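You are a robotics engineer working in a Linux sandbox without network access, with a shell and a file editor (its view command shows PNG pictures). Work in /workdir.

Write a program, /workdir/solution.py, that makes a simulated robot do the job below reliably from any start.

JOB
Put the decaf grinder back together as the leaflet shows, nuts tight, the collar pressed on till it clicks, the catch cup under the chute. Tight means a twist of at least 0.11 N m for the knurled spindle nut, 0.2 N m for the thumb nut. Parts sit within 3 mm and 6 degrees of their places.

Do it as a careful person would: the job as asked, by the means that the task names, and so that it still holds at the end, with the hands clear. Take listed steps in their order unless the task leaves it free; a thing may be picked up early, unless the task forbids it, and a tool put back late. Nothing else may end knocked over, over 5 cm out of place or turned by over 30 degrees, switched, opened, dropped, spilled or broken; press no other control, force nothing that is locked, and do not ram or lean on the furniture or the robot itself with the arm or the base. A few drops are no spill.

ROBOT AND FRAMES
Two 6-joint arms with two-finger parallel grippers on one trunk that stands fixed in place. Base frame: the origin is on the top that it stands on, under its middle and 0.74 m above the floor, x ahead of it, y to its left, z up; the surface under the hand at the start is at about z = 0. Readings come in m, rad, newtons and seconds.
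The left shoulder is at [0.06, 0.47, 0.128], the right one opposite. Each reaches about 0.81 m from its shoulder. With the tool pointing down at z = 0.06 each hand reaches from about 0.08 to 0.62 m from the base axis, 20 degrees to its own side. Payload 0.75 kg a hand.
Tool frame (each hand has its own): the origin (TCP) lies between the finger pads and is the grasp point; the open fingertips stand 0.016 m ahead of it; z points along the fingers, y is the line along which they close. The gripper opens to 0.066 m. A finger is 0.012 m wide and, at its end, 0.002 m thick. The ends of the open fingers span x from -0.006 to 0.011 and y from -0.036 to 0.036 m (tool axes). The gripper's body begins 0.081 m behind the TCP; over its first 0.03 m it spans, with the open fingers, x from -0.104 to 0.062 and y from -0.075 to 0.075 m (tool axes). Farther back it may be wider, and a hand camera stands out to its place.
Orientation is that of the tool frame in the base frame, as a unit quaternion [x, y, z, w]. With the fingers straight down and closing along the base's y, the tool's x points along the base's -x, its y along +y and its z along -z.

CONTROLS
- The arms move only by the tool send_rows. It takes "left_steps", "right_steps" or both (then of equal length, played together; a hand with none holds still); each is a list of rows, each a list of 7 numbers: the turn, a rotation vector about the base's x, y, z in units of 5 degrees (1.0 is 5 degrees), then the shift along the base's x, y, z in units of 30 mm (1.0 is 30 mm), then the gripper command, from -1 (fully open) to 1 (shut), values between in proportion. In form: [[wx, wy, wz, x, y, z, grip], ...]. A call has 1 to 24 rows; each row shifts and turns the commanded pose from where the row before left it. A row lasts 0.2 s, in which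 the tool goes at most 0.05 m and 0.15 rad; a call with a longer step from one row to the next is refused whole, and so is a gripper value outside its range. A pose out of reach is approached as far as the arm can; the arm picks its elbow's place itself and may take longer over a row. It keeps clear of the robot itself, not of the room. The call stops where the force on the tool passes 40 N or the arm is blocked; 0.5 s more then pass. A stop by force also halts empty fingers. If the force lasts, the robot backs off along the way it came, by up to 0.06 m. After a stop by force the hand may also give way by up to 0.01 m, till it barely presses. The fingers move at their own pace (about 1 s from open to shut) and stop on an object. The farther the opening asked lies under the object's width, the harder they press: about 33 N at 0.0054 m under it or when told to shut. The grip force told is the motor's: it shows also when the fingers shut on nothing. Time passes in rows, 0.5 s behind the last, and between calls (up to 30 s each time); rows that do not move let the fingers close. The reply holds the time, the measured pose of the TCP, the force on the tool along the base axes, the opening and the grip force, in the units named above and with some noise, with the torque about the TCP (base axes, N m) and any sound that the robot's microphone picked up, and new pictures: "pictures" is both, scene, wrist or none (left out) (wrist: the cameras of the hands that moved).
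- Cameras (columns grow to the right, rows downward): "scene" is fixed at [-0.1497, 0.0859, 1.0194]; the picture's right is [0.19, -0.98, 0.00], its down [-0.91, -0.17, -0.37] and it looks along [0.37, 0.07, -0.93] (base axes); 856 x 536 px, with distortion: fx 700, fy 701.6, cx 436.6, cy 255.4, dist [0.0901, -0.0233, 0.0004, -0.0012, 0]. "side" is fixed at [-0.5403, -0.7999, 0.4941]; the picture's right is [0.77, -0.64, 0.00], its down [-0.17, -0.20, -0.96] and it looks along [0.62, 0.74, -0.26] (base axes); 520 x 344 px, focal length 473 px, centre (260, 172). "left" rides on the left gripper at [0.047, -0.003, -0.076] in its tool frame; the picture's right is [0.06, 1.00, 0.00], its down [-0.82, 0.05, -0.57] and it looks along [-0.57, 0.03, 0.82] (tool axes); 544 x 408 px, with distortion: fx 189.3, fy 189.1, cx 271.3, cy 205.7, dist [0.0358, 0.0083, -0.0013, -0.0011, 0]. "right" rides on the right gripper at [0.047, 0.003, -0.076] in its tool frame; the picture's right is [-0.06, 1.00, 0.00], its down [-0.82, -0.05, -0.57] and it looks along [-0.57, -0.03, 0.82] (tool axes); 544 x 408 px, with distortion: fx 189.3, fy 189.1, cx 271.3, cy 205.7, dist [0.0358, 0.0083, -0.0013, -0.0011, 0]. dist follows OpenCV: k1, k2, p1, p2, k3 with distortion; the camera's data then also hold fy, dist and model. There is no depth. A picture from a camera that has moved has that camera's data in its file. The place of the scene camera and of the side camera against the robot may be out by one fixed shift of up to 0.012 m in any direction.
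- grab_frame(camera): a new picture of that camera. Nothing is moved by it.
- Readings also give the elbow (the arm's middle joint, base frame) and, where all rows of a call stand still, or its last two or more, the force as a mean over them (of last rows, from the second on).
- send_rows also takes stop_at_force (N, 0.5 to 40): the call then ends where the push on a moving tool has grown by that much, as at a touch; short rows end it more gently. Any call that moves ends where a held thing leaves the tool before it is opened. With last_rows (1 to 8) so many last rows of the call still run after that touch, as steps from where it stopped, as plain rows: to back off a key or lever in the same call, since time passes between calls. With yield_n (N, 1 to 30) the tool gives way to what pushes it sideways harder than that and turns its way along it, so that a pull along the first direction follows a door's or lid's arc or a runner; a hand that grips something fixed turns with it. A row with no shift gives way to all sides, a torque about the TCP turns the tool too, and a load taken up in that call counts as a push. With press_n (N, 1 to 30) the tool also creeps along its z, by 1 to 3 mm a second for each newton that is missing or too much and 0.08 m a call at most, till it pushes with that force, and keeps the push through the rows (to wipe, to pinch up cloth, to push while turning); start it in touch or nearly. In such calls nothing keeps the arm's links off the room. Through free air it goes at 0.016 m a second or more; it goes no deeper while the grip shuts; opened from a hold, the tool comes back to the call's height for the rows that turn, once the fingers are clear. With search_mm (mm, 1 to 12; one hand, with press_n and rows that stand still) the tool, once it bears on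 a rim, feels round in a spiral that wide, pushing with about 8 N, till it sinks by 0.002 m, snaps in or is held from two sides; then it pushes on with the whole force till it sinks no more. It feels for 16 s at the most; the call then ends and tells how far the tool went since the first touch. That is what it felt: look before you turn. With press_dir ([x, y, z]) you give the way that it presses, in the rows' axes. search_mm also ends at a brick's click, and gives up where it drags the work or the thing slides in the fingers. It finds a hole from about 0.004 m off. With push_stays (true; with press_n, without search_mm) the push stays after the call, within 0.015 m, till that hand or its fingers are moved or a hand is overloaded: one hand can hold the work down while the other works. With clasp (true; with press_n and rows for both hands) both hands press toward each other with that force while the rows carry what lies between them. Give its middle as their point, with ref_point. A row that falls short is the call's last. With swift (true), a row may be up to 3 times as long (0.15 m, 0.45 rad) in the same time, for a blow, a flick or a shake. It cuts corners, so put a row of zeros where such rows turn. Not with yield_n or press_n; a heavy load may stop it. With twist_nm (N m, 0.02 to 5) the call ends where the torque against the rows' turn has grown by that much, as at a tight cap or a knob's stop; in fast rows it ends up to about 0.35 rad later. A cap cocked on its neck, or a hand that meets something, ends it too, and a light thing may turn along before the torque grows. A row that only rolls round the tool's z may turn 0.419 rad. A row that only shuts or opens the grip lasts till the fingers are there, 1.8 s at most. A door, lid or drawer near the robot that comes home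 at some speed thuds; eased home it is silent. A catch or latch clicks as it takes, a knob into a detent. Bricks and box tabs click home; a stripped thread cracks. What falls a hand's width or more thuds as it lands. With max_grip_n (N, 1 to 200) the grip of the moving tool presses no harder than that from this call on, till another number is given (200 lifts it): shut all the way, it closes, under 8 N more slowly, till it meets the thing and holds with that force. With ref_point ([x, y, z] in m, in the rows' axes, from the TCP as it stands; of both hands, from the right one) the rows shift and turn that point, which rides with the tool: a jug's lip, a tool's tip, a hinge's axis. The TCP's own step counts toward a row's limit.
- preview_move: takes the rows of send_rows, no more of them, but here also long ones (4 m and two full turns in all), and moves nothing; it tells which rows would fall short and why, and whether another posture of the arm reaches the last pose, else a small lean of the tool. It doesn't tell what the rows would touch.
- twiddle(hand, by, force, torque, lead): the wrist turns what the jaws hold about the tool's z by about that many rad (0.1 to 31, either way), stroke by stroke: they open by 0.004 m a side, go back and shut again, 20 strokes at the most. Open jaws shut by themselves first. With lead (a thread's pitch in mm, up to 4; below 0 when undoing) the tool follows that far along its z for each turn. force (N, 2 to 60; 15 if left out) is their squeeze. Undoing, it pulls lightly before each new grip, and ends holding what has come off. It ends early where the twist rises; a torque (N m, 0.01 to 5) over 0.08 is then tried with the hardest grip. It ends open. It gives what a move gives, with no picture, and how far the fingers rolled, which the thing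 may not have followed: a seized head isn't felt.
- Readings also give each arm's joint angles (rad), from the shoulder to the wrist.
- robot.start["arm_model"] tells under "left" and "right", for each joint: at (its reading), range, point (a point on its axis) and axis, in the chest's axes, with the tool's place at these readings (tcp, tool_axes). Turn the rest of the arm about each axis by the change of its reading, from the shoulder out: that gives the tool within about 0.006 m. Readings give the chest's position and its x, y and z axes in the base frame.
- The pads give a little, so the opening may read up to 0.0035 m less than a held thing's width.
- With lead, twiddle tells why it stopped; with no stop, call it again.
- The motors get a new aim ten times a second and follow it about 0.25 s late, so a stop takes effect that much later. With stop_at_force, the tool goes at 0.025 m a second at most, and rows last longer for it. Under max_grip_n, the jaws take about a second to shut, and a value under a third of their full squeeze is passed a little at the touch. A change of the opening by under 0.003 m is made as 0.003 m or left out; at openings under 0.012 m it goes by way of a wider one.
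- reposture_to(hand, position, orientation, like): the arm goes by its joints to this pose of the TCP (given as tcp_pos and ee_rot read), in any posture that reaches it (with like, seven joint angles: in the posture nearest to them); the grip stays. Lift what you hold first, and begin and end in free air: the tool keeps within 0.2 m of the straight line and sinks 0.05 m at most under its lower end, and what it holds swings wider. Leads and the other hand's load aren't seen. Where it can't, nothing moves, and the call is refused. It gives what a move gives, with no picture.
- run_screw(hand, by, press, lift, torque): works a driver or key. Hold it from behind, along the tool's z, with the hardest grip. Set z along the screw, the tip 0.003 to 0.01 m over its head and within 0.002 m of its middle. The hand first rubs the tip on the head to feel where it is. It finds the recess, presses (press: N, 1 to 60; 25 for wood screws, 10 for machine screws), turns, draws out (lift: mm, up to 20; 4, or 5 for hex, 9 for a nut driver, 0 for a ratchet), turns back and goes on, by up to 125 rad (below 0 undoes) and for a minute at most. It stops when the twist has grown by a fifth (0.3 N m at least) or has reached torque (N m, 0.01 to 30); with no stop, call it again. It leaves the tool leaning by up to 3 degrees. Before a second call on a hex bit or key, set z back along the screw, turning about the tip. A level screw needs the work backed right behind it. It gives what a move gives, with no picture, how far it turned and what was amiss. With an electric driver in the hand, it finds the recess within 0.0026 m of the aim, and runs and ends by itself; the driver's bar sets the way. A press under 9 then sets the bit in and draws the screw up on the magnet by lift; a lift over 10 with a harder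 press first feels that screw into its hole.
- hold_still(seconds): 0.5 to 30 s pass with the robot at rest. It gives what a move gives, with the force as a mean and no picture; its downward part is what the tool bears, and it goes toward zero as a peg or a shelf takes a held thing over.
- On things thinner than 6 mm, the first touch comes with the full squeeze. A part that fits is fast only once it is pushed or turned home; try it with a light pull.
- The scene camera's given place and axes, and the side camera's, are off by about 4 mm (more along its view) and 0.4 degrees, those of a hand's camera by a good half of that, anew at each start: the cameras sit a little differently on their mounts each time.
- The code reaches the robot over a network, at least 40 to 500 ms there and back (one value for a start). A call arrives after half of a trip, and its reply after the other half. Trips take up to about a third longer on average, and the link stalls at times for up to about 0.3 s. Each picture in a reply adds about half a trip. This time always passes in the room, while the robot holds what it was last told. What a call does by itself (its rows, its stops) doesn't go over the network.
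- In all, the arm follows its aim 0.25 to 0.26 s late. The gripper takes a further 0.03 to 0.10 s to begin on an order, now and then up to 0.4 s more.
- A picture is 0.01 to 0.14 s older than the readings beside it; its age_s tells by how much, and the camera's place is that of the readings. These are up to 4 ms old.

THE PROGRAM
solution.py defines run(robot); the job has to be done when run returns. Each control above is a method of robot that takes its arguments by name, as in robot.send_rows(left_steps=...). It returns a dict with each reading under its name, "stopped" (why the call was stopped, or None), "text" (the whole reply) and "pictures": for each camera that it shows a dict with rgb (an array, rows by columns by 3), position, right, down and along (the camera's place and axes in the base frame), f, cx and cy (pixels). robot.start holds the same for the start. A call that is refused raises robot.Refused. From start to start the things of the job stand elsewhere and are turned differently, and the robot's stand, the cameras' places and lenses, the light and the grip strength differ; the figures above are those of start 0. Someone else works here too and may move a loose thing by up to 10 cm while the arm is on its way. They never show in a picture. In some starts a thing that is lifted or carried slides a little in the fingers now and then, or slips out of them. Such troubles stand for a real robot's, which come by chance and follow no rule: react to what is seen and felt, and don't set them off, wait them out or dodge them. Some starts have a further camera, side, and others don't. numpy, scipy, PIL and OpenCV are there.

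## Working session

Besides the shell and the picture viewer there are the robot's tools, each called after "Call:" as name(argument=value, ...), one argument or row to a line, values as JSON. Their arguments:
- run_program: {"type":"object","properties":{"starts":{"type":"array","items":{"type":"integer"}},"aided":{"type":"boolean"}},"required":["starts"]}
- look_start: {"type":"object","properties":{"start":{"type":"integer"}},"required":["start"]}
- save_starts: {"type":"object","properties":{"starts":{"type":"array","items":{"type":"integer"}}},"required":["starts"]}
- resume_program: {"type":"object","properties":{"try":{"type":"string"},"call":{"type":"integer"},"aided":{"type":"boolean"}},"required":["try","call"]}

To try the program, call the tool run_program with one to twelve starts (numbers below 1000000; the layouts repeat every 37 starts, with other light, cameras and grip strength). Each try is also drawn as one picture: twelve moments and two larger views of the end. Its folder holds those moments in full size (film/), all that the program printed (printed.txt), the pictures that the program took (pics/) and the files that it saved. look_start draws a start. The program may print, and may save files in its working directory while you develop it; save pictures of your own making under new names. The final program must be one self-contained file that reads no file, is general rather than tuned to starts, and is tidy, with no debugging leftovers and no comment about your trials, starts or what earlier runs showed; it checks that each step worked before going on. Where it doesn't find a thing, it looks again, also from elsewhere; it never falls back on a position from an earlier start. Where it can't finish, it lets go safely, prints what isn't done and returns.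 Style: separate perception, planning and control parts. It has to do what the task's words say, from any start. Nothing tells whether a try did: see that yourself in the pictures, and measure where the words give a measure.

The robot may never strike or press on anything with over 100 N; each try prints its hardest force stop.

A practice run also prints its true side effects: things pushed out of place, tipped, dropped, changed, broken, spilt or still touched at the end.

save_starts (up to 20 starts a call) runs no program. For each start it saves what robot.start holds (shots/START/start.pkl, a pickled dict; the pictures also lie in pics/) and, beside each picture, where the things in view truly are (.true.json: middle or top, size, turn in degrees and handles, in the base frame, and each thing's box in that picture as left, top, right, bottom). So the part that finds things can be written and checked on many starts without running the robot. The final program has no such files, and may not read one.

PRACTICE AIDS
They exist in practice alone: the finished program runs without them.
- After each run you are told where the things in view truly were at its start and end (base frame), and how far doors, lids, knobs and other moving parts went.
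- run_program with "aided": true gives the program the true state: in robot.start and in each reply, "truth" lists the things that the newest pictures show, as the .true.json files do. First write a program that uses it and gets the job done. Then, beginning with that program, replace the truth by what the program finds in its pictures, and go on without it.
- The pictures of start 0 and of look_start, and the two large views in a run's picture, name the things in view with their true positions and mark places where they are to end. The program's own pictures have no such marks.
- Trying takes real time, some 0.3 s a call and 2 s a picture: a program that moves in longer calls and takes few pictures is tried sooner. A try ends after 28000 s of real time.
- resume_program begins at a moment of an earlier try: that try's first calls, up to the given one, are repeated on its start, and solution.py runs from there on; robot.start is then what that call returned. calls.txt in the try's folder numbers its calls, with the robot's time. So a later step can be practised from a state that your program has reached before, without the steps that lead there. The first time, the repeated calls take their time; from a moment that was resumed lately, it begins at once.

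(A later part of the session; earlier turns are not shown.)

```bash
cd /workdir; cat src/f_overhead.py src/g_bench.py
```

```text
# ======================================================================================================================
# Perception: the whole bench from above
# ======================================================================================================================

class Overhead:
    """Many views laid together: level slices through the room, as they would look from straight above.

    A tint is the logarithm of green, of red over green and of green over blue, each less that of the bench's wood.
    """
    CELL, LOW, PATCHES, PATCH = 0.002, np.array([-0.02, -0.5]), (68, 110), 6
    TINT_SPREAD, GLARE = np.array([0.45, 0.12, 0.2]), np.array([0.7, -0.27, -0.35])

    def __init__(self, views, solids):
        self.views, self.solids, self._slices = views, solids, {}
        middles = (np.moveaxis(np.indices(self.PATCHES), 0, -1).reshape(-1, 2) + 0.5) * self.PATCH - 0.5
        self.middles = self.place_of(middles)
        self.woods = []
        for view in views:
            pixels, weights = self._sight(view, 0.0)
            self.woods.append(np.median(sample(view.image, pixels[weights >= 0.05 * weights.max()]), axis=0))

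    def place_of(self, cell):
        return self.LOW + self.CELL * np.asarray(cell)

    def _sight(self, view, height):
        """Where a view has the middle of each patch, and a weight that grows with how sharply it is seen."""
        camera, points = view.camera, np.c_[self.middles, np.full(len(self.middles), height)]
        local = carry(inverse(camera), points)
        shown = view.shows(local)
        for solid in self.solids:
            shown[shown] = ~solid.hides(camera[:3, 3], points[shown])
        sharpness = view.focal[0] * MM * (camera[2, 3] - height) / np.linalg.norm(local, axis=1) / np.maximum(local[:, 2], 0.02)
        shown = cv2.erode(shown.reshape(self.PATCHES).astype(np.uint8), np.ones((3, 3)))
        return view.project(local).reshape(*self.PATCHES, 2), shown * sharpness.reshape(self.PATCHES) ** 3

    def slice(self, height):
        """The tints and the grain of edges at a height, and which cells are seen at all."""
        level = round(height / 0.004)
        if level not in self._slices:
            sums, total = 0.0, 1e-9
            for view, wood in zip(self.views, self.woods):
                pixels, weights = (cv2.resize(each.astype(np.float32), None, fx=self.PATCH, fy=self.PATCH)
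                                   for each in self._sight(view, level * 0.004))
                image = sample(view.image, pixels)
                sums = sums + weights[..., None] * np.dstack([(image + 8) / (wood + 8), grain_of(image)])
                total = total + weights
            seen, means = total > 0.002, sums / total[..., None]
            tints = np.log(np.where(seen[..., None], means[..., :3], 1)) @ np.float32([[0, 1, 0], [1, -1, 1], [0, 0, -1]])
            self._slices[level] = tints, means[..., 3:], seen
        return self._slices[level]

    def _offsets(self, reach):
        count = int(reach / self.CELL) + 3
        return np.mgrid[-count:count + 1, -count:count + 1] * self.CELL

    def _likeness(self, tints, tint):
        return np.exp(-0.5 * np.square((tints - tint) / self.TINT_SPREAD).sum(axis=-1)).astype(np.float32)

    def peaks(self, scores, count):
        """The best few scores that lie apart, each with its place."""
        cells = np.argwhere((scores == cv2.dilate(scores, np.ones((15, 15)))) & (scores > 0.02))
        return sorted(((scores[tuple(cell)], self.place_of(cell)) for cell in cells), key=lambda peak: -peak[0])[:count]

    def standing(self, kind):
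        """For each cell, how much it looks like the place of an upright part of this kind."""
        edges = 0.0
        for radius, height in kind.rims:
            x, y = self._offsets(abs(radius))
            square = x * x + y * y + 1e-12
            ring = np.clip(1 - np.abs(np.sqrt(square) - abs(radius)) / self.CELL, 0, 1) / square
            grain = self.slice(height)[1] / np.float32((ring * square).sum())
            edges += weighed(grain[..., 0], ring * (y * y - x * x)) + weighed(grain[..., 1], ring * 2 * x * y)
        outer, top = kind.rims[0]
        hole = max(0.0, -kind.rims[:2, 0].min())
        distance = np.hypot(*self._offsets(outer))
        face = np.clip(0.5 + (distance - hole) / self.CELL, 0, 1) * np.clip(0.5 + (outer - distance) / self.CELL, 0, 1)
        tints, glaring = weighed(self.slice(top)[0], face / face.sum()), 0.6 * np.array(kind.tint) + 0.4 * self.GLARE
        colour = np.maximum(self._likeness(tints, kind.tint), 0.7 * self._likeness(tints, glaring))
        return edges / len(kind.rims) * (0.2 + 0.8 * colour)

    def tinted(self, part, floor):
        """For each cell, how much a spot of a part's size stands out from the floor round it in that part's colour."""
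        size = (part.radius + part.height / 2) / 2
        tints, _, seen = self.slice(floor + size)
        spot, ground = (cv2.GaussianBlur(tints, (0, 0), share * size / self.CELL) for share in (0.5, 2.5))
        wanted, contrast = (part.tint - ground) / self.TINT_SPREAD, (spot - ground) / self.TINT_SPREAD
        strength = np.linalg.norm(wanted, axis=2)
        along = (wanted * contrast).sum(axis=2) / strength
        return (seen * (1.5 * along - 0.5 * np.linalg.norm(contrast, axis=2)) / np.maximum(strength, 1.5)).astype(np.float32)

    def housing_yaw(self, place):
        reach, radius, height = HOUSING.ear
        yaws = np.arange(0, np.pi, 0.02)
        along = np.outer([-1, 1], np.linspace(0.6 * reach, reach + 0.7 * radius, 9)).ravel()
        cells = (place + along[None, :, None] * np.c_[np.cos(yaws), np.sin(yaws)][:, None] - self.LOW) / self.CELL
        metal = cv2.GaussianBlur(self._likeness(self.slice(height)[0], HOUSING.tint), (0, 0), 3)
        return yaws[sample(metal, cells[..., ::-1]).sum(axis=1).argmax()]

    def motor_places(self):
        green = self._likeness(self.slice(Motor.body[1, 2] / 2)[0] * [0.6, 2.5, 1], np.multiply(Motor.tint, [0.6, 2.5, 1]))
        return [place for _, place in self.peaks(cv2.GaussianBlur(green, (0, 0), 0.06 / self.CELL), 2)]

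    def leaflet(self):
        """The leaflet's pose, found by the foot of its face, where paper meets wood; None if that does not show."""
        tints, _, seen = self.slice(0.0)
        paper = (self._likeness(tints, Leaflet.tint) - self._likeness(tints, 0.0)) * seen
        x, y = self._offsets(0.75 * Leaflet.width)
        found = []
        for yaw in -np.pi / 2 + np.arange(-0.6, 0.61, 0.03):
            along, behind = np.abs(x * np.cos(yaw) + y * np.sin(yaw)), y * np.cos(yaw) - x * np.sin(yaw)
            band = (np.abs(behind) < 0.012) & (along < 0.7 * Leaflet.width)
            margin = band & (behind > 0) & (along < Leaflet.width / 2)
            pattern = margin / margin.sum() - (band & ~margin) / (band & ~margin).sum()
            found += [(score, upright(*place, yaw=yaw)) for score, place in self.peaks(weighed(paper, pattern), 1)]
        score, place = max(found, key=lambda pair: pair[0], default=(0.0, None))
        self.last = score
        return place if score > 0.6 else None

    def clutter(self, height=0.13):
        """Solids for the walls beyond the bench's far and left edges, and for all that covers much of its wood."""
        tints, _, seen = self.slice(0.0)
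        wood = seen & (self._likeness(tints * [0.5, 1, 1], 0.0) > 0.3)
        far, left = (np.flatnonzero(wood.sum(axis) > 0.15 * seen.sum(axis) + 10).max() for axis in (1, 0))
        x, y = self.place_of((far, left))
        solids = [Solid(corners((x, -1, 0), (x + 1, 1, 1))), Solid(corners((-1, y, 0), (1, y + 1, 1)))]
        covered = cv2.morphologyEx((seen & ~wood)[:far - 8, :left - 8].astype(np.uint8), cv2.MORPH_OPEN, np.ones((9, 9)))
        for contour in cv2.findContours(covered, cv2.RETR_EXTERNAL, cv2.CHAIN_APPROX_SIMPLE)[0]:
            if cv2.contourArea(contour) * self.CELL ** 2 > 0.004:
                outline = self.place_of(cv2.boxPoints(cv2.minAreaRect(contour))[:, ::-1])
                solids.append(Solid([[*corner, z] for corner in outline for z in (0, height)]))
        return solids


def weighed(image, pattern):
    return cv2.filter2D(image, -1, pattern.astype(np.float32), borderType=cv2.BORDER_CONSTANT)


# ======================================================================================================================
# Perception: what stands on the bench
# ======================================================================================================================

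CLEAR_FIT, SURE_FIT, GOOD_FIT, LIKELY_FIT, FAIR_FIT, FAINT_FIT = 0.77, 0.66, 0.46, 0.4, 0.35, 0.27


def shows_hollow(view, kind, place):
    """Whether a view shows a shaded wall inside the top of a standing part."""
    rings = np.array([circle(share * kind.radius, kind.height, 24) for share in (0.75, 1.5)])
    inside, around = sample(view.image, view.project(carry(inverse(view.camera) @ place, rings)))[..., 1]
    return np.quantile(inside, 0.2) < 0.72 * np.median(around)


@dataclass(eq=False)
class Thing:
    """A loose part on the table, and whether a hand's camera has measured it from near by."""
    kind: Kind
    spot: Spot
    measured: bool = False


class Bench:
    """What is known of the motor, the leaflet and the loose parts."""

    def __init__(self):
        self.survey = Survey()
        self.shape = Motor()
        self.motor = self.leaflet = None
        self.things, self.missed, self.false_leads, self.clutter = [], [], [], []
        self.lost = {}
        self.fitted = self.shape.fitted

    def solids(self, without=None, clutter=True):
        placed = [(thing.kind.solids, thing.spot.pose()) for thing in self.things if thing is not without]
        if self.motor is not None:
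            placed.append((self.shape.solids, self.motor.pose()))
            placed += [(step.kind.solids, self.motor.pose() @ step.at(step.seat)) for step in self.fitted]
        if self.leaflet is not None:
            placed.append(([Leaflet.solid], self.leaflet))
        return [solid.moved(place) for solids, place in placed for solid in solids] + (self.clutter if clutter else [])

    def _overhead(self, views):
        return Overhead(views, [*self.solids(clutter=False), *PLINTHS, TRUNK])

    def find_motor(self, view):
        """Looks for the motor anywhere in a view. Tells whether it is found beyond doubt."""
        for place in Overhead([view], [*PLINTHS, TRUNK]).motor_places():
            spots = [Spot(*place, yaw, spread=0.015, yaw_spread=0.08) for yaw in np.arange(0, 2 * np.pi, np.pi / 12)]
            fit, spot = max(((self.survey.measure(view, self.shape, spot), spot) for spot in spots), key=lambda pair: pair[0].quality)
            self.last = fit.quality
            if fit.quality > SURE_FIT and fit.share > 0.4:
                seen = view.camera @ fit.place
                self.motor = Spot(*seen[:2, 3], heading(seen[:, 0]), spread=0.02, yaw_spread=0.1)
                return fit.quality > CLEAR_FIT
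        return False

    def take_stock(self, views, kinds):
        """Finds these loose parts anew, and the first time also all else that stands in the way.

        Parts that have got lost may lie any way up and are left out. For each of them the leads are returned.
        """
        self.things = []
        if self.leaflet is None:
            self.leaflet = self._overhead(views).leaflet()
        overhead, missing = self._overhead(views), [kind for kind in kinds if kind not in self.lost]
        peaks = [(score, place, kind) for kind in set(missing) for score, place in overhead.peaks(overhead.standing(kind), 6)]
        for score, place, kind in sorted(peaks, key=lambda peak: -peak[0]):
            if kind in missing and score > 0.17 and all(solid.gap([*place, 0.002]) > kind.radius / 2 for solid in self.solids()):
                missing.remove(kind)
                self.things.append(Thing(kind, Spot(*place, overhead.housing_yaw(place) if kind is HOUSING else 0.0)))
                self.things[-1].score = score
        if not self.clutter:
            self.clutter = self._overhead(views).clutter()
        return {part: self._leads(overhead, part) for part in self.lost if part in kinds}

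    def _leads(self, overhead, part):
        """Spots, the likeliest first, at which something unknown may be a lost part."""
        solids, last_seen = [*self.solids(), *PLINTHS, TRUNK], self.lost[part]
        peaks = [(2 * score, place, 0.0) for score, place in overhead.peaks(overhead.standing(part), 3)]
        for floor in (0.0, Motor.plate[1, 2], Motor.body[1, 2]):
            peaks += [(min(score, 0.6), place, floor) for score, place in overhead.peaks(overhead.tinted(part, floor), 40)]
        leads = []
        for score, place, floor in peaks:
            local = carry(inverse(self.motor.pose()), [*place, floor - MM])
            borne = not floor or any(solid.gap(local) < 0 for solid in self.shape.solids)
            if borne and all(solid.gap([*place, floor + 0.008]) > 0.004 for solid in solids):
                distance = 0.0 if last_seen is None else gap(place, last_seen)
                letdowns = sum(gap(place, other) < 0.02 for other in self.false_leads)
                leads.append((score * 0.6 ** letdowns / (1 + (distance / 0.2) ** 2), Spot(*place, floor=floor)))
        spots = []
        for _, spot in sorted(leads, key=lambda lead: -lead[0]):
            if all(gap(spot.value, other.value) > part.radius + 0.005 for other in spots):
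                spots.append(spot)
        return spots[:5]

    def identify(self, views, thing):
        """Finds out from close views how a part lies. Tells whether it is there.

        One that was laid on its side still points about the same way.
        """
        part, spot = thing.kind.part, thing.spot
        span = np.pi / 2 if np.sin(thing.kind.angle) > 0.5 else np.pi

        def spot_of(view, fit):
            place = view.camera @ fit.place
            return Spot(*place[:2, 3], heading(place[:, 0]), 0.002, 0.04, spot.floor)

        def evidence(fit):
            return (fit.quality - FAIR_FIT) * fit.count

        options = []
        for view, form in product(views, forms(part)):
            guesses = [Spot(*spot.value[:2], spot.value[2] + turn, 0.004 + 0.2 * form.radius, 0.1, spot.floor)
                       for turn in (np.arange(-span, span, np.pi / 8) if form.period else [0.0])]
            for fit in sorted((self.survey.measure(view, form, guess) for guess in guesses), key=evidence)[-3:]:
                found = spot_of(view, fit)
                fits = [self.survey.measure(each, form, found) for each in views]
                options.append((sum(map(evidence, fits)), np.mean([each.quality for each in fits]), form, found))
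        self.last = sorted(options, key=lambda option: -option[0])
        _, quality, form, found = max(options, key=lambda option: option[0], default=(0.0, 0.0, None, None))
        if quality < LIKELY_FIT:
            self.false_leads.append(spot.value)
            return False
        if part is CUP and form.period is None:
            form = part if any(shows_hollow(view, part, found.pose()) for view in views) else fallen(part, np.pi)
        self.things.append(Thing(form if form.angle else part, found, measured=form.angle > 0))
        return True

    def sight_fingers(self, view, opening):
        """Tells the survey how a hand's camera sits over its fingers."""
        screens, view.screens = view.screens, []
        fit = self.survey.measure(view, Fingers(opening), None)
        view.screens = screens
        if fit.quality > GOOD_FIT:
            self.survey.add(view, None, fit)

    def sight_motor(self, view):
        """Measures the motor. Returns its pose as this view has it, or None."""
        fit = refit(view, self.shape, self.survey.measure(view, self.shape, self.motor))
        self.last = fit.quality, fit.share
        if fit.quality < GOOD_FIT or fit.share < 0.15:
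            return None
        self.survey.add(view, self.motor, fit)
        return view.camera @ self.survey.measure(view, self.shape, self.motor).place

    def sight_fitted(self, view, step):
        """The level shift that would bring a step's part exactly to its place; None if the view does not tell."""
        motor = self.sight_motor(view)
        if motor is None:
            return None
        seen = inverse(view.camera) @ motor
        view.screens += [(block, seen) for block in Motor.blocks]
        doubt = np.diag(np.square([0.002, 0.002, 0.002, 0.003, 0.003, 0.0002]))
        fit = fit_shape(view, step.kind, seen @ step.at(step.seat), doubt)
        self.last = fit.quality, fit.share
        if fit.quality < GOOD_FIT or fit.share < 0.5:
            return None
        return (motor @ step.at(step.seat) - view.camera @ fit.place)[:3, 3] * [1, 1, 0]

    def add_fitted(self, step):
        self.fitted.append(step)
        self.shape.cover(step, step.seat)

    def motor_touched(self):
        self.motor = Spot(*self.motor.value, spread=0.002, yaw_spread=0.015)

    def sight_thing(self, view, thing):
        """Measures a loose part from near by. Tells whether it is there.

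        Faint edges will do where the part was missed before and the look round has found it again.
        """
        kind, (x, y, yaw) = thing.kind, thing.spot.value
        spots = [thing.spot]
        if not thing.measured:
            turns = np.arange(0, kind.period, 0.26) if kind is SWEEPER else [0.0]
            spots = [Spot(x, y, yaw + turn, 0.006, 0.08, thing.spot.floor) for turn in turns]
        fit, spot = max(((self.survey.measure(view, kind, spot), spot) for spot in spots), key=lambda pair: pair[0].quality)
        fit = refit(view, kind, fit)
        faint = any(other.kind is kind and gap(other.spot.value, (x, y)) < 0.01 for other in self.missed)
        self.last = fit.quality
        if fit.quality < (FAINT_FIT if faint else FAIR_FIT if thing.measured else GOOD_FIT):
            self.missed.append(thing)
            if faint:
                self.lost[kind.part] = (x, y)
            return False
        self.survey.add(view, spot, fit)
        thing.spot, thing.measured = spot, True
        return True

    def sight_load(self, view, kind, held, proof):
        """The pose of a part in the fingers, and whether a fit as good as proof shows it to have left the pose held."""
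        from_pinch = adjoint(inverse(held) @ pose(shift=carry(held, [0, 0, kind.pinch_height(kind.tip)])))
        firm, loose = (from_pinch @ np.diag(np.square(spread)) @ from_pinch.T for spread in (
            [0.004, 0.008, 0.04, 0.0005, 0.0003, 0.0005], [0.005, 0.1, 0.06, 0.0025, 0.0004, 0.004]))
        guess = inverse(view.rig.mount()) @ held
        near, far = fit_shape(view, kind, guess, firm), fit_shape(view, kind, guess, loose)
        shift = np.sqrt(np.mean(np.square(Outline(view, kind, guess).outward_motion @ twist_between(guess, far.place))))
        self.last = near.quality, far.quality, shift, twist_between(guess, far.place)
        pivot = np.hypot(*twist_between(guess, far.place)[:2])
        gain = far.quality - near.quality
        if far.quality > proof and (shift > 2.5 and gain > 0.08 or pivot > 0.12 and gain > 0.25):
            return view.rig.mount() @ far.place, True
        if near.quality < FAIR_FIT:
            return held, False
        from_top = adjoint(upright(z=kind.height))
        jitter = from_top @ np.diag(np.square([0.04, 0.04, 0.002, 0.0002, 0.0002, 0.0002])) @ from_top.T
        ray = near.place[:3, :3].T @ near.place[:3, 3] + [0, 0, kind.height]
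        jitter[3:, 3:] += 0.015 ** 2 * np.outer(ray, ray)
        seen, information = near.measurement(jitter)
        miss = seen + twist_between(guess, near.place)
        return held @ twisted(np.linalg.solve(np.linalg.inv(firm) + information, information @ miss)), False
```

```bash
cd /workdir; cat src/k_plan.py
```

```text
# ======================================================================================================================
# Planning: grasps, places to hand a part over, and routes
# ======================================================================================================================

class Room:
    """The solids that one arm has to keep clear of. Its own margins may be used up where nothing else will do."""
    EASY, MARGIN = 0.015, 0.005
    # Elbow angles: a straighter arm sags and sticks too much to feel with, or to go round a nut.
    SUPPLE, STRETCHED = 1.0, 0.72

    def __init__(self, arm, solids):
        self.arm, self.known_costs = arm, {}
        self.normals = np.concatenate([solid.normals for solid in solids] + [[[0, 0, 1]]]).astype(np.float32)
        self.offsets = np.concatenate([solid.offsets for solid in solids] + [[0]]).astype(np.float32)
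        self.firsts = np.cumsum([0] + [len(solid.offsets) for solid in solids])

    def gaps(self, joints, opening, cargo=None):
        """The gap that the arm leaves to each solid, and last to the table. Cargo is points in the tool frame."""
        tool = self.arm.rig.tool(joints)
        centres, radii = arm_balls(self.arm.side, joints, tool, opening)
        if cargo is not None:
            centres, radii = np.r_[centres, carry(tool, cargo)], np.r_[radii, np.zeros(len(cargo))]
        beyond = self.normals @ centres.T.astype(np.float32) + self.offsets[:, None]
        return (np.maximum.reduceat(beyond, self.firsts) - radii).min(axis=1)

    def cost(self, tools, opening, margin=MARGIN):
        """How awkward these tool poses are; infinite if one of them is out of reach or not free."""
        total, least = 0.0, 0.0
        for tool in tools:
            joints = self.arm.rig.joints(tool)
            room = joint_room(joints)
            if room < 0 or (least := min(least, *(gaps := self.gaps(joints, opening)))) < -margin:
                return np.inf
            total += 2 * np.square(np.clip(1 - gaps / self.EASY, 0, 1)).sum() + 6 * max(0, 0.2 - room)
            total += 0.4 * abs(joints[3]) + 0.15 * abs(joints[5]) + 10 * max(0, self.SUPPLE - joints[2])
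        return total / len(tools) + (6 - 3 * least / MM if least else 0)

    def raised(self, joints, height):
        """The same posture with the tool at least this high, drawn in and turned up as far as the reach asks."""
        tool = self.arm.rig.tool(joints)
        if tool[2, 3] >= height:
            return joints
        inward = (SHOULDER[self.arm.side] - tool[:3, 3]) * [1, 1, 0]
        for share in np.arange(0, 0.6, 0.03):
            above = self.arm.rig.joints(pose(shift=share * inward) @ lifted(tool, height - tool[2, 3]))
            if above[2] > JOINTS_LOW[2] + 0.1:
                break
        above[5] = joints[5] + wrapped(above[5] - joints[5])
        return np.clip(above, JOINTS_LOW, JOINTS_HIGH)

    def _leg(self, start, end, opening, cargo):
        """The lowest course between two postures that has room to spare, or else the roomiest; and that room."""
        ends = [(self.arm.rig.tool(joints)[:3, 3], self.gaps(joints, opening, cargo) - 2 * MM) for joints in (start, end)]
        options = []
        for height in np.arange(0.06, 0.4, 0.03):
            stops = [start, self.raised(start, height), self.raised(end, height), end]
            course = np.concatenate([np.linspace(a, b, 2 + int(np.abs((b - a) * [1, 1, 1, .5, .5, .3]).max() / 0.04))[1:]
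                                     for a, b in zip(stops, stops[1:])])
            options.append((course, min(self._spare(joints, opening, cargo, ends) for joints in course)))
            if options[-1][1] >= 0:
                break
        return max(options, key=lambda option: option[1])

    def route(self, goal, opening, cargo=None):
        """Close-set postures that lead to a tool pose, if need be by way of a drawn-in one; else None."""
        start, end = self.arm.joints, self.arm.rig.joints(goal)
        best, best_spare = self._leg(start, end, opening, cargo)
        for share, wrist in product((0.5, 0.0, 1.0), (end, start)):
            if best_spare > -0.004:
                break
            via = backward(self.arm.side, rest_pose(self.arm.side))
            via[0], via[5] = start[0] + share * (end[0] - start[0]), wrist[5]
            courses, spares = zip(self._leg(start, via, opening, cargo), self._leg(via, end, opening, cargo))
            spare = min(*spares, self.gaps(via, opening, cargo).min() - 0.022)
            if spare > best_spare:
                best, best_spare = np.concatenate(courses), spare
        return best if best_spare > -0.012 else None

    def way_out(self, opening, cargo):
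        """The pose a little higher, and maybe to one side, that leaves the arm most room."""
        def room_at(tool):
            joints = self.arm.rig.joints(tool)
            return np.minimum(self.gaps(joints, opening, cargo), 0.04).sum() + min(0.0, joint_room(joints))

        shifts = [(0, 0, 0.03), *circle(0.03, 0.02, 8)]
        return max((pose(shift=shift) @ self.arm.tool for shift in shifts), key=room_at)

    def _spare(self, joints, opening, cargo, ends):
        """By how much a posture on a route keeps its distance, which may be less near the route's ends."""
        place = self.arm.rig.tool(joints)[:3, 3]
        wanted = np.min([gaps + 0.15 * np.linalg.norm(place - end) for end, gaps in ends], axis=0)
        return (self.gaps(joints, opening, cargo) - np.minimum(wanted, 0.022)).min()


def open_width(kind):
    return min(kind.width + 0.016, FULL_OPENING)


def release_width(kind):
    return min(kind.width + (0.006 if kind is CUP else 0.01), FULL_OPENING)


def grasp_pose(kind, place, yaw, tilt, lift=0.0):
    """The tool pose that takes a part standing at a place. A nut is taken on the axis that the wrist rolls about."""
    low = kind.tip + lift + abs(np.sin(tilt)) * (0.0067 if tilt > 0 else 0.0037)
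    middle = kind.pinch_height(low)
    across = 0.0 if kind in (SPINDLE_NUT, THUMB_NUT) and not tilt else 2 * MM
    return pointing_down(carry(place, [0, 0, middle]), yaw, tilt) @ pose(shift=(-across, 0, (middle - low) / np.cos(tilt) - FINGERTIP))


def nut_grasp(step, motor, yaw, tilt, lean):
    """The tool pose that takes a nut on its post. lean swings the whole hand toward its shoulder, whatever the yaw."""
    place = motor @ step.at(step.seat + step.LIFT)
    middle = carry(place, [0, 0, 0.7 * step.kind.height])
    ahead = heading(middle - SHOULDER["left"])
    swing = pose(lean * np.array([np.sin(ahead), -np.cos(ahead), 0]), middle) @ pose(shift=-middle)
    return swing @ grasp_pose(step.kind, place, yaw, tilt, 0.012 * lean)


def withdrawn(tool, height):
    """A tool pose drawn up by a height; a hand that leans forward is also drawn back."""
    back = -tool[:3, 2] * [1, 1, 0] * (0.8 if tool[2, 0] < 0 else 0.0)
    return pose(shift=height * (back + [0, 0, 1])) @ tool


def clearing(kind):
    """How far above its grasp the hand is clear of a part."""
    return kind.height - kind.tip + 0.012


def rise(kind):
    """How far above its grasp the hand waits to look at a part."""
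    return kind.height - kind.tip + 0.03


def parking_path(place):
    return [lifted(place, HOVER), lifted(place, 4 * MM)]


def rest_pose(side):
    """Where an idle hand waits: drawn in, and high above all that stands on the bench."""
    yaw = 0.0 if side == "left" else 0.75
    return pointing_down(SHOULDER[side] * [1, 1, 0] + [0.2 * np.cos(yaw), 0.2 * np.sin(yaw), 0.27], yaw)


def tilt_cost(tilt):
    """A hand that leans forward sees its work at a flat angle."""
    return 2 * abs(tilt) + 12 * max(0.0, tilt - 0.2) ** 2


@dataclass
class Plan:
    """How an arm takes a part, and where it sets it down first if it cannot fit it as it is taken.

    skew: the angle between the hand's yaw and that of a part that is not round as seen from above.
    turned: for a fallen part, the form in which it is set down, and that form's pose in the frame of the present one.
    """
    cost: float
    arm: object
    kind: Kind
    yaw: float
    tilt: float
    lift: float
    skew: float = 0.0
    relay: np.ndarray = None
    turned: tuple = None

    def grasp(self, place):
        return grasp_pose(self.kind, place, self.yaw, self.tilt, self.lift)

    def held(self, place):
        return inverse(self.grasp(place)) @ place @ (self.turned[1] if self.turned else np.eye(4))

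    def lookout(self, place):
        return withdrawn(self.grasp(place), rise(self.kind))

    def resembles(self, other):
        return self.arm is other.arm and abs(wrapped(self.yaw - other.yaw)) < 0.4 and abs(self.tilt - other.tilt) < 0.15


def easiest_first(plans):
    return sorted((plan for plan in plans if plan.cost < np.inf), key=lambda plan: plan.cost)


class Planner:
    YAWS = np.arange(-np.pi, np.pi, np.pi / 12)
    # Ways to hold a part: the hand's tilt, and how much higher than usual the fingers take it.
    GRIPS = list(product((0.0, -0.2, 0.2, -0.4, 0.4, -0.6, 0.6, 0.75, 0.9, 1.1), [0.0]))
    FITTING_GRIPS = {Screwing: list(product((0.0, 0.2, 0.3, 0.4), [0.0])),
                     Sliding: list(product(np.arange(-6, 12) / 10, [0.0, 0.012]))}
    TURNING_GRIPS = list(product((0.0, -0.3, 0.3, -0.55, 0.55, -0.65, 0.65, -0.75, 0.8, -0.9, 0.95), [0.0]))
    MOST_TURN = 1.85
    # Views of the motor that show how an arm differs from its readings: out, sideways, height, yaw and tilt.
    MOTOR_VIEWS = {"left": ((0.02, 0, 0.27, 0, 0), (0, 0.05, 0.22, -1.2, 0), (0.02, -0.05, 0.22, 1.2, 0),
                            (-0.08, 0, 0.22, 0, 0.35), (0.02, 0, 0.21, -2, -0.1), (-0.06, 0.06, 0.24, -0.6, -0.2)),
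                   "right": ((-0.08, 0, 0.24, 0, 0), (-0.1, 0.08, 0.2, -0.8, 0), (-0.1, -0.08, 0.2, 0.8, 0.2),
                             (-0.16, 0, 0.16, 0, 0.3))}
    # Views that cover the bench: x, y and yaw.
    BENCH_VIEWS = {"left": ((0.13, 0.22, 0), (0.32, 0.36, -1.5), (0.3, 0.52, -1.5), (0.24, 0.58, 2.0)),
                   "right": ((0.42, -0.1, 0.6), (0.45, -0.24, 0.3), (0.33, -0.12, 1.5), (0.14, -0.17, 0), (0.3, -0.28, 1.5))}

    def __init__(self, bench, arms):
        self.bench, self.arms = bench, arms

    def other(self, arm):
        return self.arms["left" if arm.side == "right" else "right"]

    def room(self, arm, without=None, other_rests=True):
        other = self.other(arm)
        tool = rest_pose(other.side) if other_rests else other.tool
        centres, radii = arm_balls(other.side, other.rig.joints(tool), tool, FULL_OPENING)
        bones = [Solid(corners(centre - radius, centre + radius)) for centre, radius in zip(centres, radii) if radius > 0.02]
        hand = Solid(corners((-0.105, -0.075, -0.15), (0.063, 0.075, FINGERTIP))).moved(tool)
        return Room(arm, [*self.bench.solids(without), *KEEP_OUT, TRUNK, *bones, hand])

    def grasps(self, room, kind, place, grips, firm=True):
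        """All free grasps of a part at a place, the easiest first. A firm one takes the sweeper at its vanes' ends."""
        yaws = self.YAWS
        if kind is SWEEPER:
            yaws = heading(place[:, 0]) + (self.YAWS[::6] if firm else self.YAWS)
        elif kind is HOUSING:
            yaws = heading(place[:, 0]) + np.add.outer([0, np.pi], np.outer([-1, 1], [0.3, 0.55, 0.8, 1.05])).ravel()
        elif kind.period:
            yaws = heading(place[:, 0]) + np.array([0, np.pi])
        plans = []
        for yaw, (tilt, lift) in product(yaws, grips):
            skew = round(wrapped(yaw - heading(place[:, 0]), kind.period or 2 * np.pi), 3)
            plan = Plan(tilt_cost(tilt) + 3 * bool(lift), room.arm, kind, yaw, tilt, lift, skew)
            plan.cost += room.cost([plan.grasp(place), plan.lookout(place)], open_width(kind))
            plans.append(replace(plan, cost=plan.cost + 4, lift=-0.7 * MM) if kind is SWEEPER and skew else plan)
        return easiest_first(plans)

    def placing(self, room, kind, held, path, turns=YAWS):
        """The cost of the easiest way to bring a held part along a path of poses, and the part's turn for it."""
        costs = [room.cost([place @ upright(yaw=turn) @ inverse(held) for place in path[::-1]], release_width(kind))
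                 for turn in turns]
        return min(costs), turns[np.argmin(costs)]

    def fitting(self, room, step, held, tilt):
        """The same for the path of a step. A nut begins early in the arc of its strokes."""
        path = [self.bench.motor.pose() @ place for place in step.path()]
        if not isinstance(step, Screwing):
            turns = {HOUSING: (0, np.pi), CUP: np.arange(0, 2 * np.pi, 0.08)}.get(step.kind, self.YAWS)
            return self.placing(room, step.kind, held, path, turns)
        first, last = self.arc(room, step, tilt)
        if first - last < 0.9:
            return np.inf, 0.0
        yaws = np.linspace(first, last, 11)[:5]
        cost, turn = self.placing(room, step.kind, held, path, yaws - heading(-(path[0] @ inverse(held))[:3, 0]))
        return cost + 10 / (first - last) - 1.8, turn

    def _direct(self, room, step, place):
        """Plans by which one arm takes a part from a place and fits it."""
        known, plans = room.known_costs, self.grasps(room, step.kind, place, self.FITTING_GRIPS.get(type(step), self.GRIPS))
        for plan in plans:
            key = (plan.tilt, plan.lift, plan.yaw if step.kind is HOUSING else None)
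            if key not in known:
                known[key] = self.fitting(room, step, plan.held(place), plan.tilt)[0]
            plan.cost += known[key] + (8 if plan.tilt and isinstance(step, Screwing) else 0.5 * tilt_cost(plan.tilt))
        return easiest_first(plans)

    def _relays(self, rooms, fitters, step, thing):
        """Plans by which an arm moves a part to a free place from where one of the fitters can go on."""
        kind, place, plans = step.kind, thing.spot.pose(), []
        for room in rooms:
            grasps = self.grasps(room, kind, place, self.GRIPS, firm=False)[:40]
            firsts = list({plan.tilt: plan for plan in grasps[::-1]}.values())[::-1][:3]
            for spot in self._free_places(room, kind)[:12] if grasps else []:
                spot = spot @ upright(yaw=thing.spot.value[2])
                costs = [self.placing(room, kind, plan.held(place), [lifted(spot, HOVER), spot])[0] for plan in firsts]
                if min(costs) == np.inf or not (onward := [plan for fitter in fitters for plan in self._direct(fitter, step, spot)]):
                    continue
                rest = dict(zip([plan.tilt for plan in firsts], np.array(costs) + min(plan.cost for plan in onward)))
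                plans += [replace(plan, cost=plan.cost + rest.get(plan.tilt, np.inf) + 1, relay=spot) for plan in grasps]
                if min(rest.values()) < min(cost for fitter in fitters for cost in fitter.known_costs.values()) + 3:
                    break
        return plans

    def _turns(self, plan):
        """The ways in which a grasp can turn a fallen part toward upright, or else merely move it."""
        form, plans = plan.kind, [replace(plan, cost=plan.cost + 18)]
        for sense, short in product((1, -1), (0.0, 0.1, 0.2, 0.3)):
            turn, facing = min(form.angle, self.MOST_TURN) - short, plan.skew + np.arccos(sense)
            if abs(plan.tilt + sense * turn) < 1.15 and (form.period is None or np.cos(facing) > 0.9):
                turned = fallen(form.part, round(form.angle - turn, 3))
                change = upright(yaw=facing) @ form.inner @ inverse(turned.inner)
                plans.append(replace(plan, cost=plan.cost + 25 * short, turned=(turned, change)))
        return plans

    def _rightings(self, room, kind, place):
        """Plans by which an arm stands a fallen part up, or brings it nearer to that."""
        plans, known = [], room.known_costs
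        for plan in [plan for grasp in self.grasps(room, kind, place, self.TURNING_GRIPS) for plan in self._turns(grasp)]:
            form, held = plan.turned[0] if plan.turned else kind, plan.held(place)
            key = (form, plan.tilt, round(held[0, 2], 2))
            if key not in known:
                known[key] = min(((self.placing(room, form, held, parking_path(spot))[0], spot)
                                  for spot in self._free_places(room, kind)[:3]),
                                 key=lambda option: option[0], default=(np.inf, None))
            plans.append(replace(plan, cost=plan.cost + known[key][0], relay=known[key][1]))
        return plans

    def _free_places(self, room, kind):
        """Bare places on the table, first those that are roomy and in easy reach of this arm and the left one."""
        points = np.array(list(product(np.arange(0.08, 0.5, 0.015), np.arange(-0.2, 0.5, 0.015), [0.005])))
        gaps = np.maximum.reduceat(room.normals @ points.T + room.offsets[:, None], room.firsts)[:-1].min(axis=0)
        gaps -= np.hypot(*kind.corners[:, :2].T).max()
        reaches = np.array([np.linalg.norm((points - SHOULDER[side])[:, :2], axis=1) for side in (room.arm.side, "left")])
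        strain = (np.maximum(reaches - 0.47, 0) + np.maximum(0.3 - reaches, 0)).sum(axis=0) - np.minimum(gaps, 0.06)
        places = []
        for point in points[[k for k in np.argsort(strain) if gaps[k] > 0.018]]:
            if all(gap(point, other) > 0.04 for other in places):
                places.append(point)
        return [upright(*point[:2]) for point in places]

    def arc(self, room, step, tilt, lean=0.0):
        """The first and last yaw of the longest clockwise stroke that a hand can give a nut."""
        motor = self.bench.motor.pose()
        ahead = heading(carry(motor, [*step.place, 0]) - SHOULDER[room.arm.side])
        runs = [[]]
        for yaw in ahead + np.arange(2.7, -2.71, -0.1):
            tool = nut_grasp(step, motor, yaw, tilt, lean)
            free = room.cost([tool, lifted(tool, step.start - step.seat)], release_width(step.kind), 0.0) < np.inf
            if free and room.arm.rig.joints(tool)[2] > room.STRETCHED:
                runs[-1].append(yaw)
            else:
                runs.append([])
        longest = max(runs, key=len) or [ahead]
        return longest[0], longest[-1]

    def lean(self, arm, step):
        """The least lean with which an arm reaches a nut on its post without being stretched."""
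        for lean in np.arange(0, 0.25, 0.01):
            if arm.rig.joints(nut_grasp(step, self.bench.motor.pose(), 0.0, 0.0, lean))[2] > Room.STRETCHED + 0.08:
                break
        return lean

    def _lookout(self, room, place, yaw, tilt):
        """A free tool pose at a place, or drawn in from it as far as needed; else None."""
        inward = (SHOULDER[room.arm.side] - place) * [1, 1, 0]
        for share in np.arange(0, 0.6, 0.03):
            tool = pointing_down(place + share * inward, yaw, tilt)
            if room.cost([tool], FULL_OPENING) < 1.2 and room.gaps(room.arm.rig.joints(tool), FULL_OPENING).min() > 0.03:
                return tool
        return None

    def tour(self, arm, number):
        """Poses from which a hand sees the motor, if its place is known, and the bench. They differ with the number."""
        wishes = [((x, y, 0.24), yaw, 0.0) for x, y, yaw in self.BENCH_VIEWS[arm.side]]
        if self.bench.motor is not None:
            centre = carry(self.bench.motor.pose(), [0, 0.015, 0])
            ahead = heading(centre - SHOULDER[arm.side])
            wishes = [(carry(upright(*centre[:2], yaw=ahead), view[:3]), ahead + view[3], view[4])
                      for view in self.MOTOR_VIEWS[arm.side]] + wishes
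        room, change = self.room(arm), np.sin(2.4 * number)
        tools = [self._lookout(room, np.add(place, [0.04 * change, 0, 0]), yaw + 0.3 * change, tilt) for place, yaw, tilt in wishes]
        return [tool for tool in tools if tool is not None]

    def peeks(self, thing):
        """Up to three poses of one arm from which it sees a part from near by, and from different sides."""
        part = thing.kind.part
        top, options, peeks = carry(thing.spot.pose(), [0, 0, max(part.height, part.radius)]), [], []
        for arm in self.arms.values():
            room = self.room(arm)
            for height, yaw, tilt in product((0.065, 0.1), self.YAWS[::2], (-0.4, 0.0, 0.3, 0.7)):
                tool = pointing_down(top, yaw, tilt) @ upright(x=0.02, z=-height)
                options.append((room.cost([tool], FULL_OPENING, 0.0) + 3 * abs(tilt - 0.3) + 20 * height, yaw, arm, tool))
        for cost, yaw, arm, tool in sorted(options, key=lambda option: option[0]):
            if cost < np.inf and all(arm is other and abs(wrapped(yaw - side)) > 1.5 for side, other, _ in peeks):
                peeks.append((yaw, arm, tool))
        return [peek[1:] for peek in peeks[:3]]

    def parkings(self, arm, kind, held, wished=None):
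        """Poses on the table to which an arm can bring its part, the best first, and if possible at the wished place.

        A part that stays on its side is best left such that a hand can turn it further.
        """
        rooms = [self.room(each) for each in (arm, self.other(arm))]
        rest = min(forms(kind.part), key=lambda form: abs(form.angle - kind.angle))
        places = ([] if wished is None else [wished]) + self._free_places(rooms[0], kind)[:16]
        options = []
        for (rank, place), turn in product(enumerate(places), self.YAWS[::2 if rest.angle else 1]):
            cost = self.placing(rooms[0], kind, held, parking_path(place), [turn])[0] + 0.25 * rank
            end = place @ upright(yaw=turn)
            if cost < np.inf and rest.angle and rest.period:
                cost += min([40] + [plan.cost for room in rooms for plan in self._rightings(room, rest, end) if plan.turned])
            elif place is wished:
                cost -= 10
            options.append((cost, end))
        return [end for cost, end in sorted(options, key=lambda option: option[0]) if cost < np.inf]

    def plans(self, step, thing):
        """All ways to get a part to its place, the easiest first."""
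        rooms = [self.room(self.arms[side], thing) for side in SIDES]
        if thing.kind is not step.kind:
            return easiest_first(plan for room in rooms for plan in self._rightings(room, thing.kind, thing.spot.pose()))
        fitters = rooms if isinstance(step, Sliding) else rooms[:1]
        plans = [plan for room in fitters for plan in self._direct(room, step, thing.spot.pose())]
        if min((plan.cost for plan in plans), default=np.inf) > 5:
            plans += self._relays(rooms, fitters, step, thing)
        return easiest_first(plans)
```

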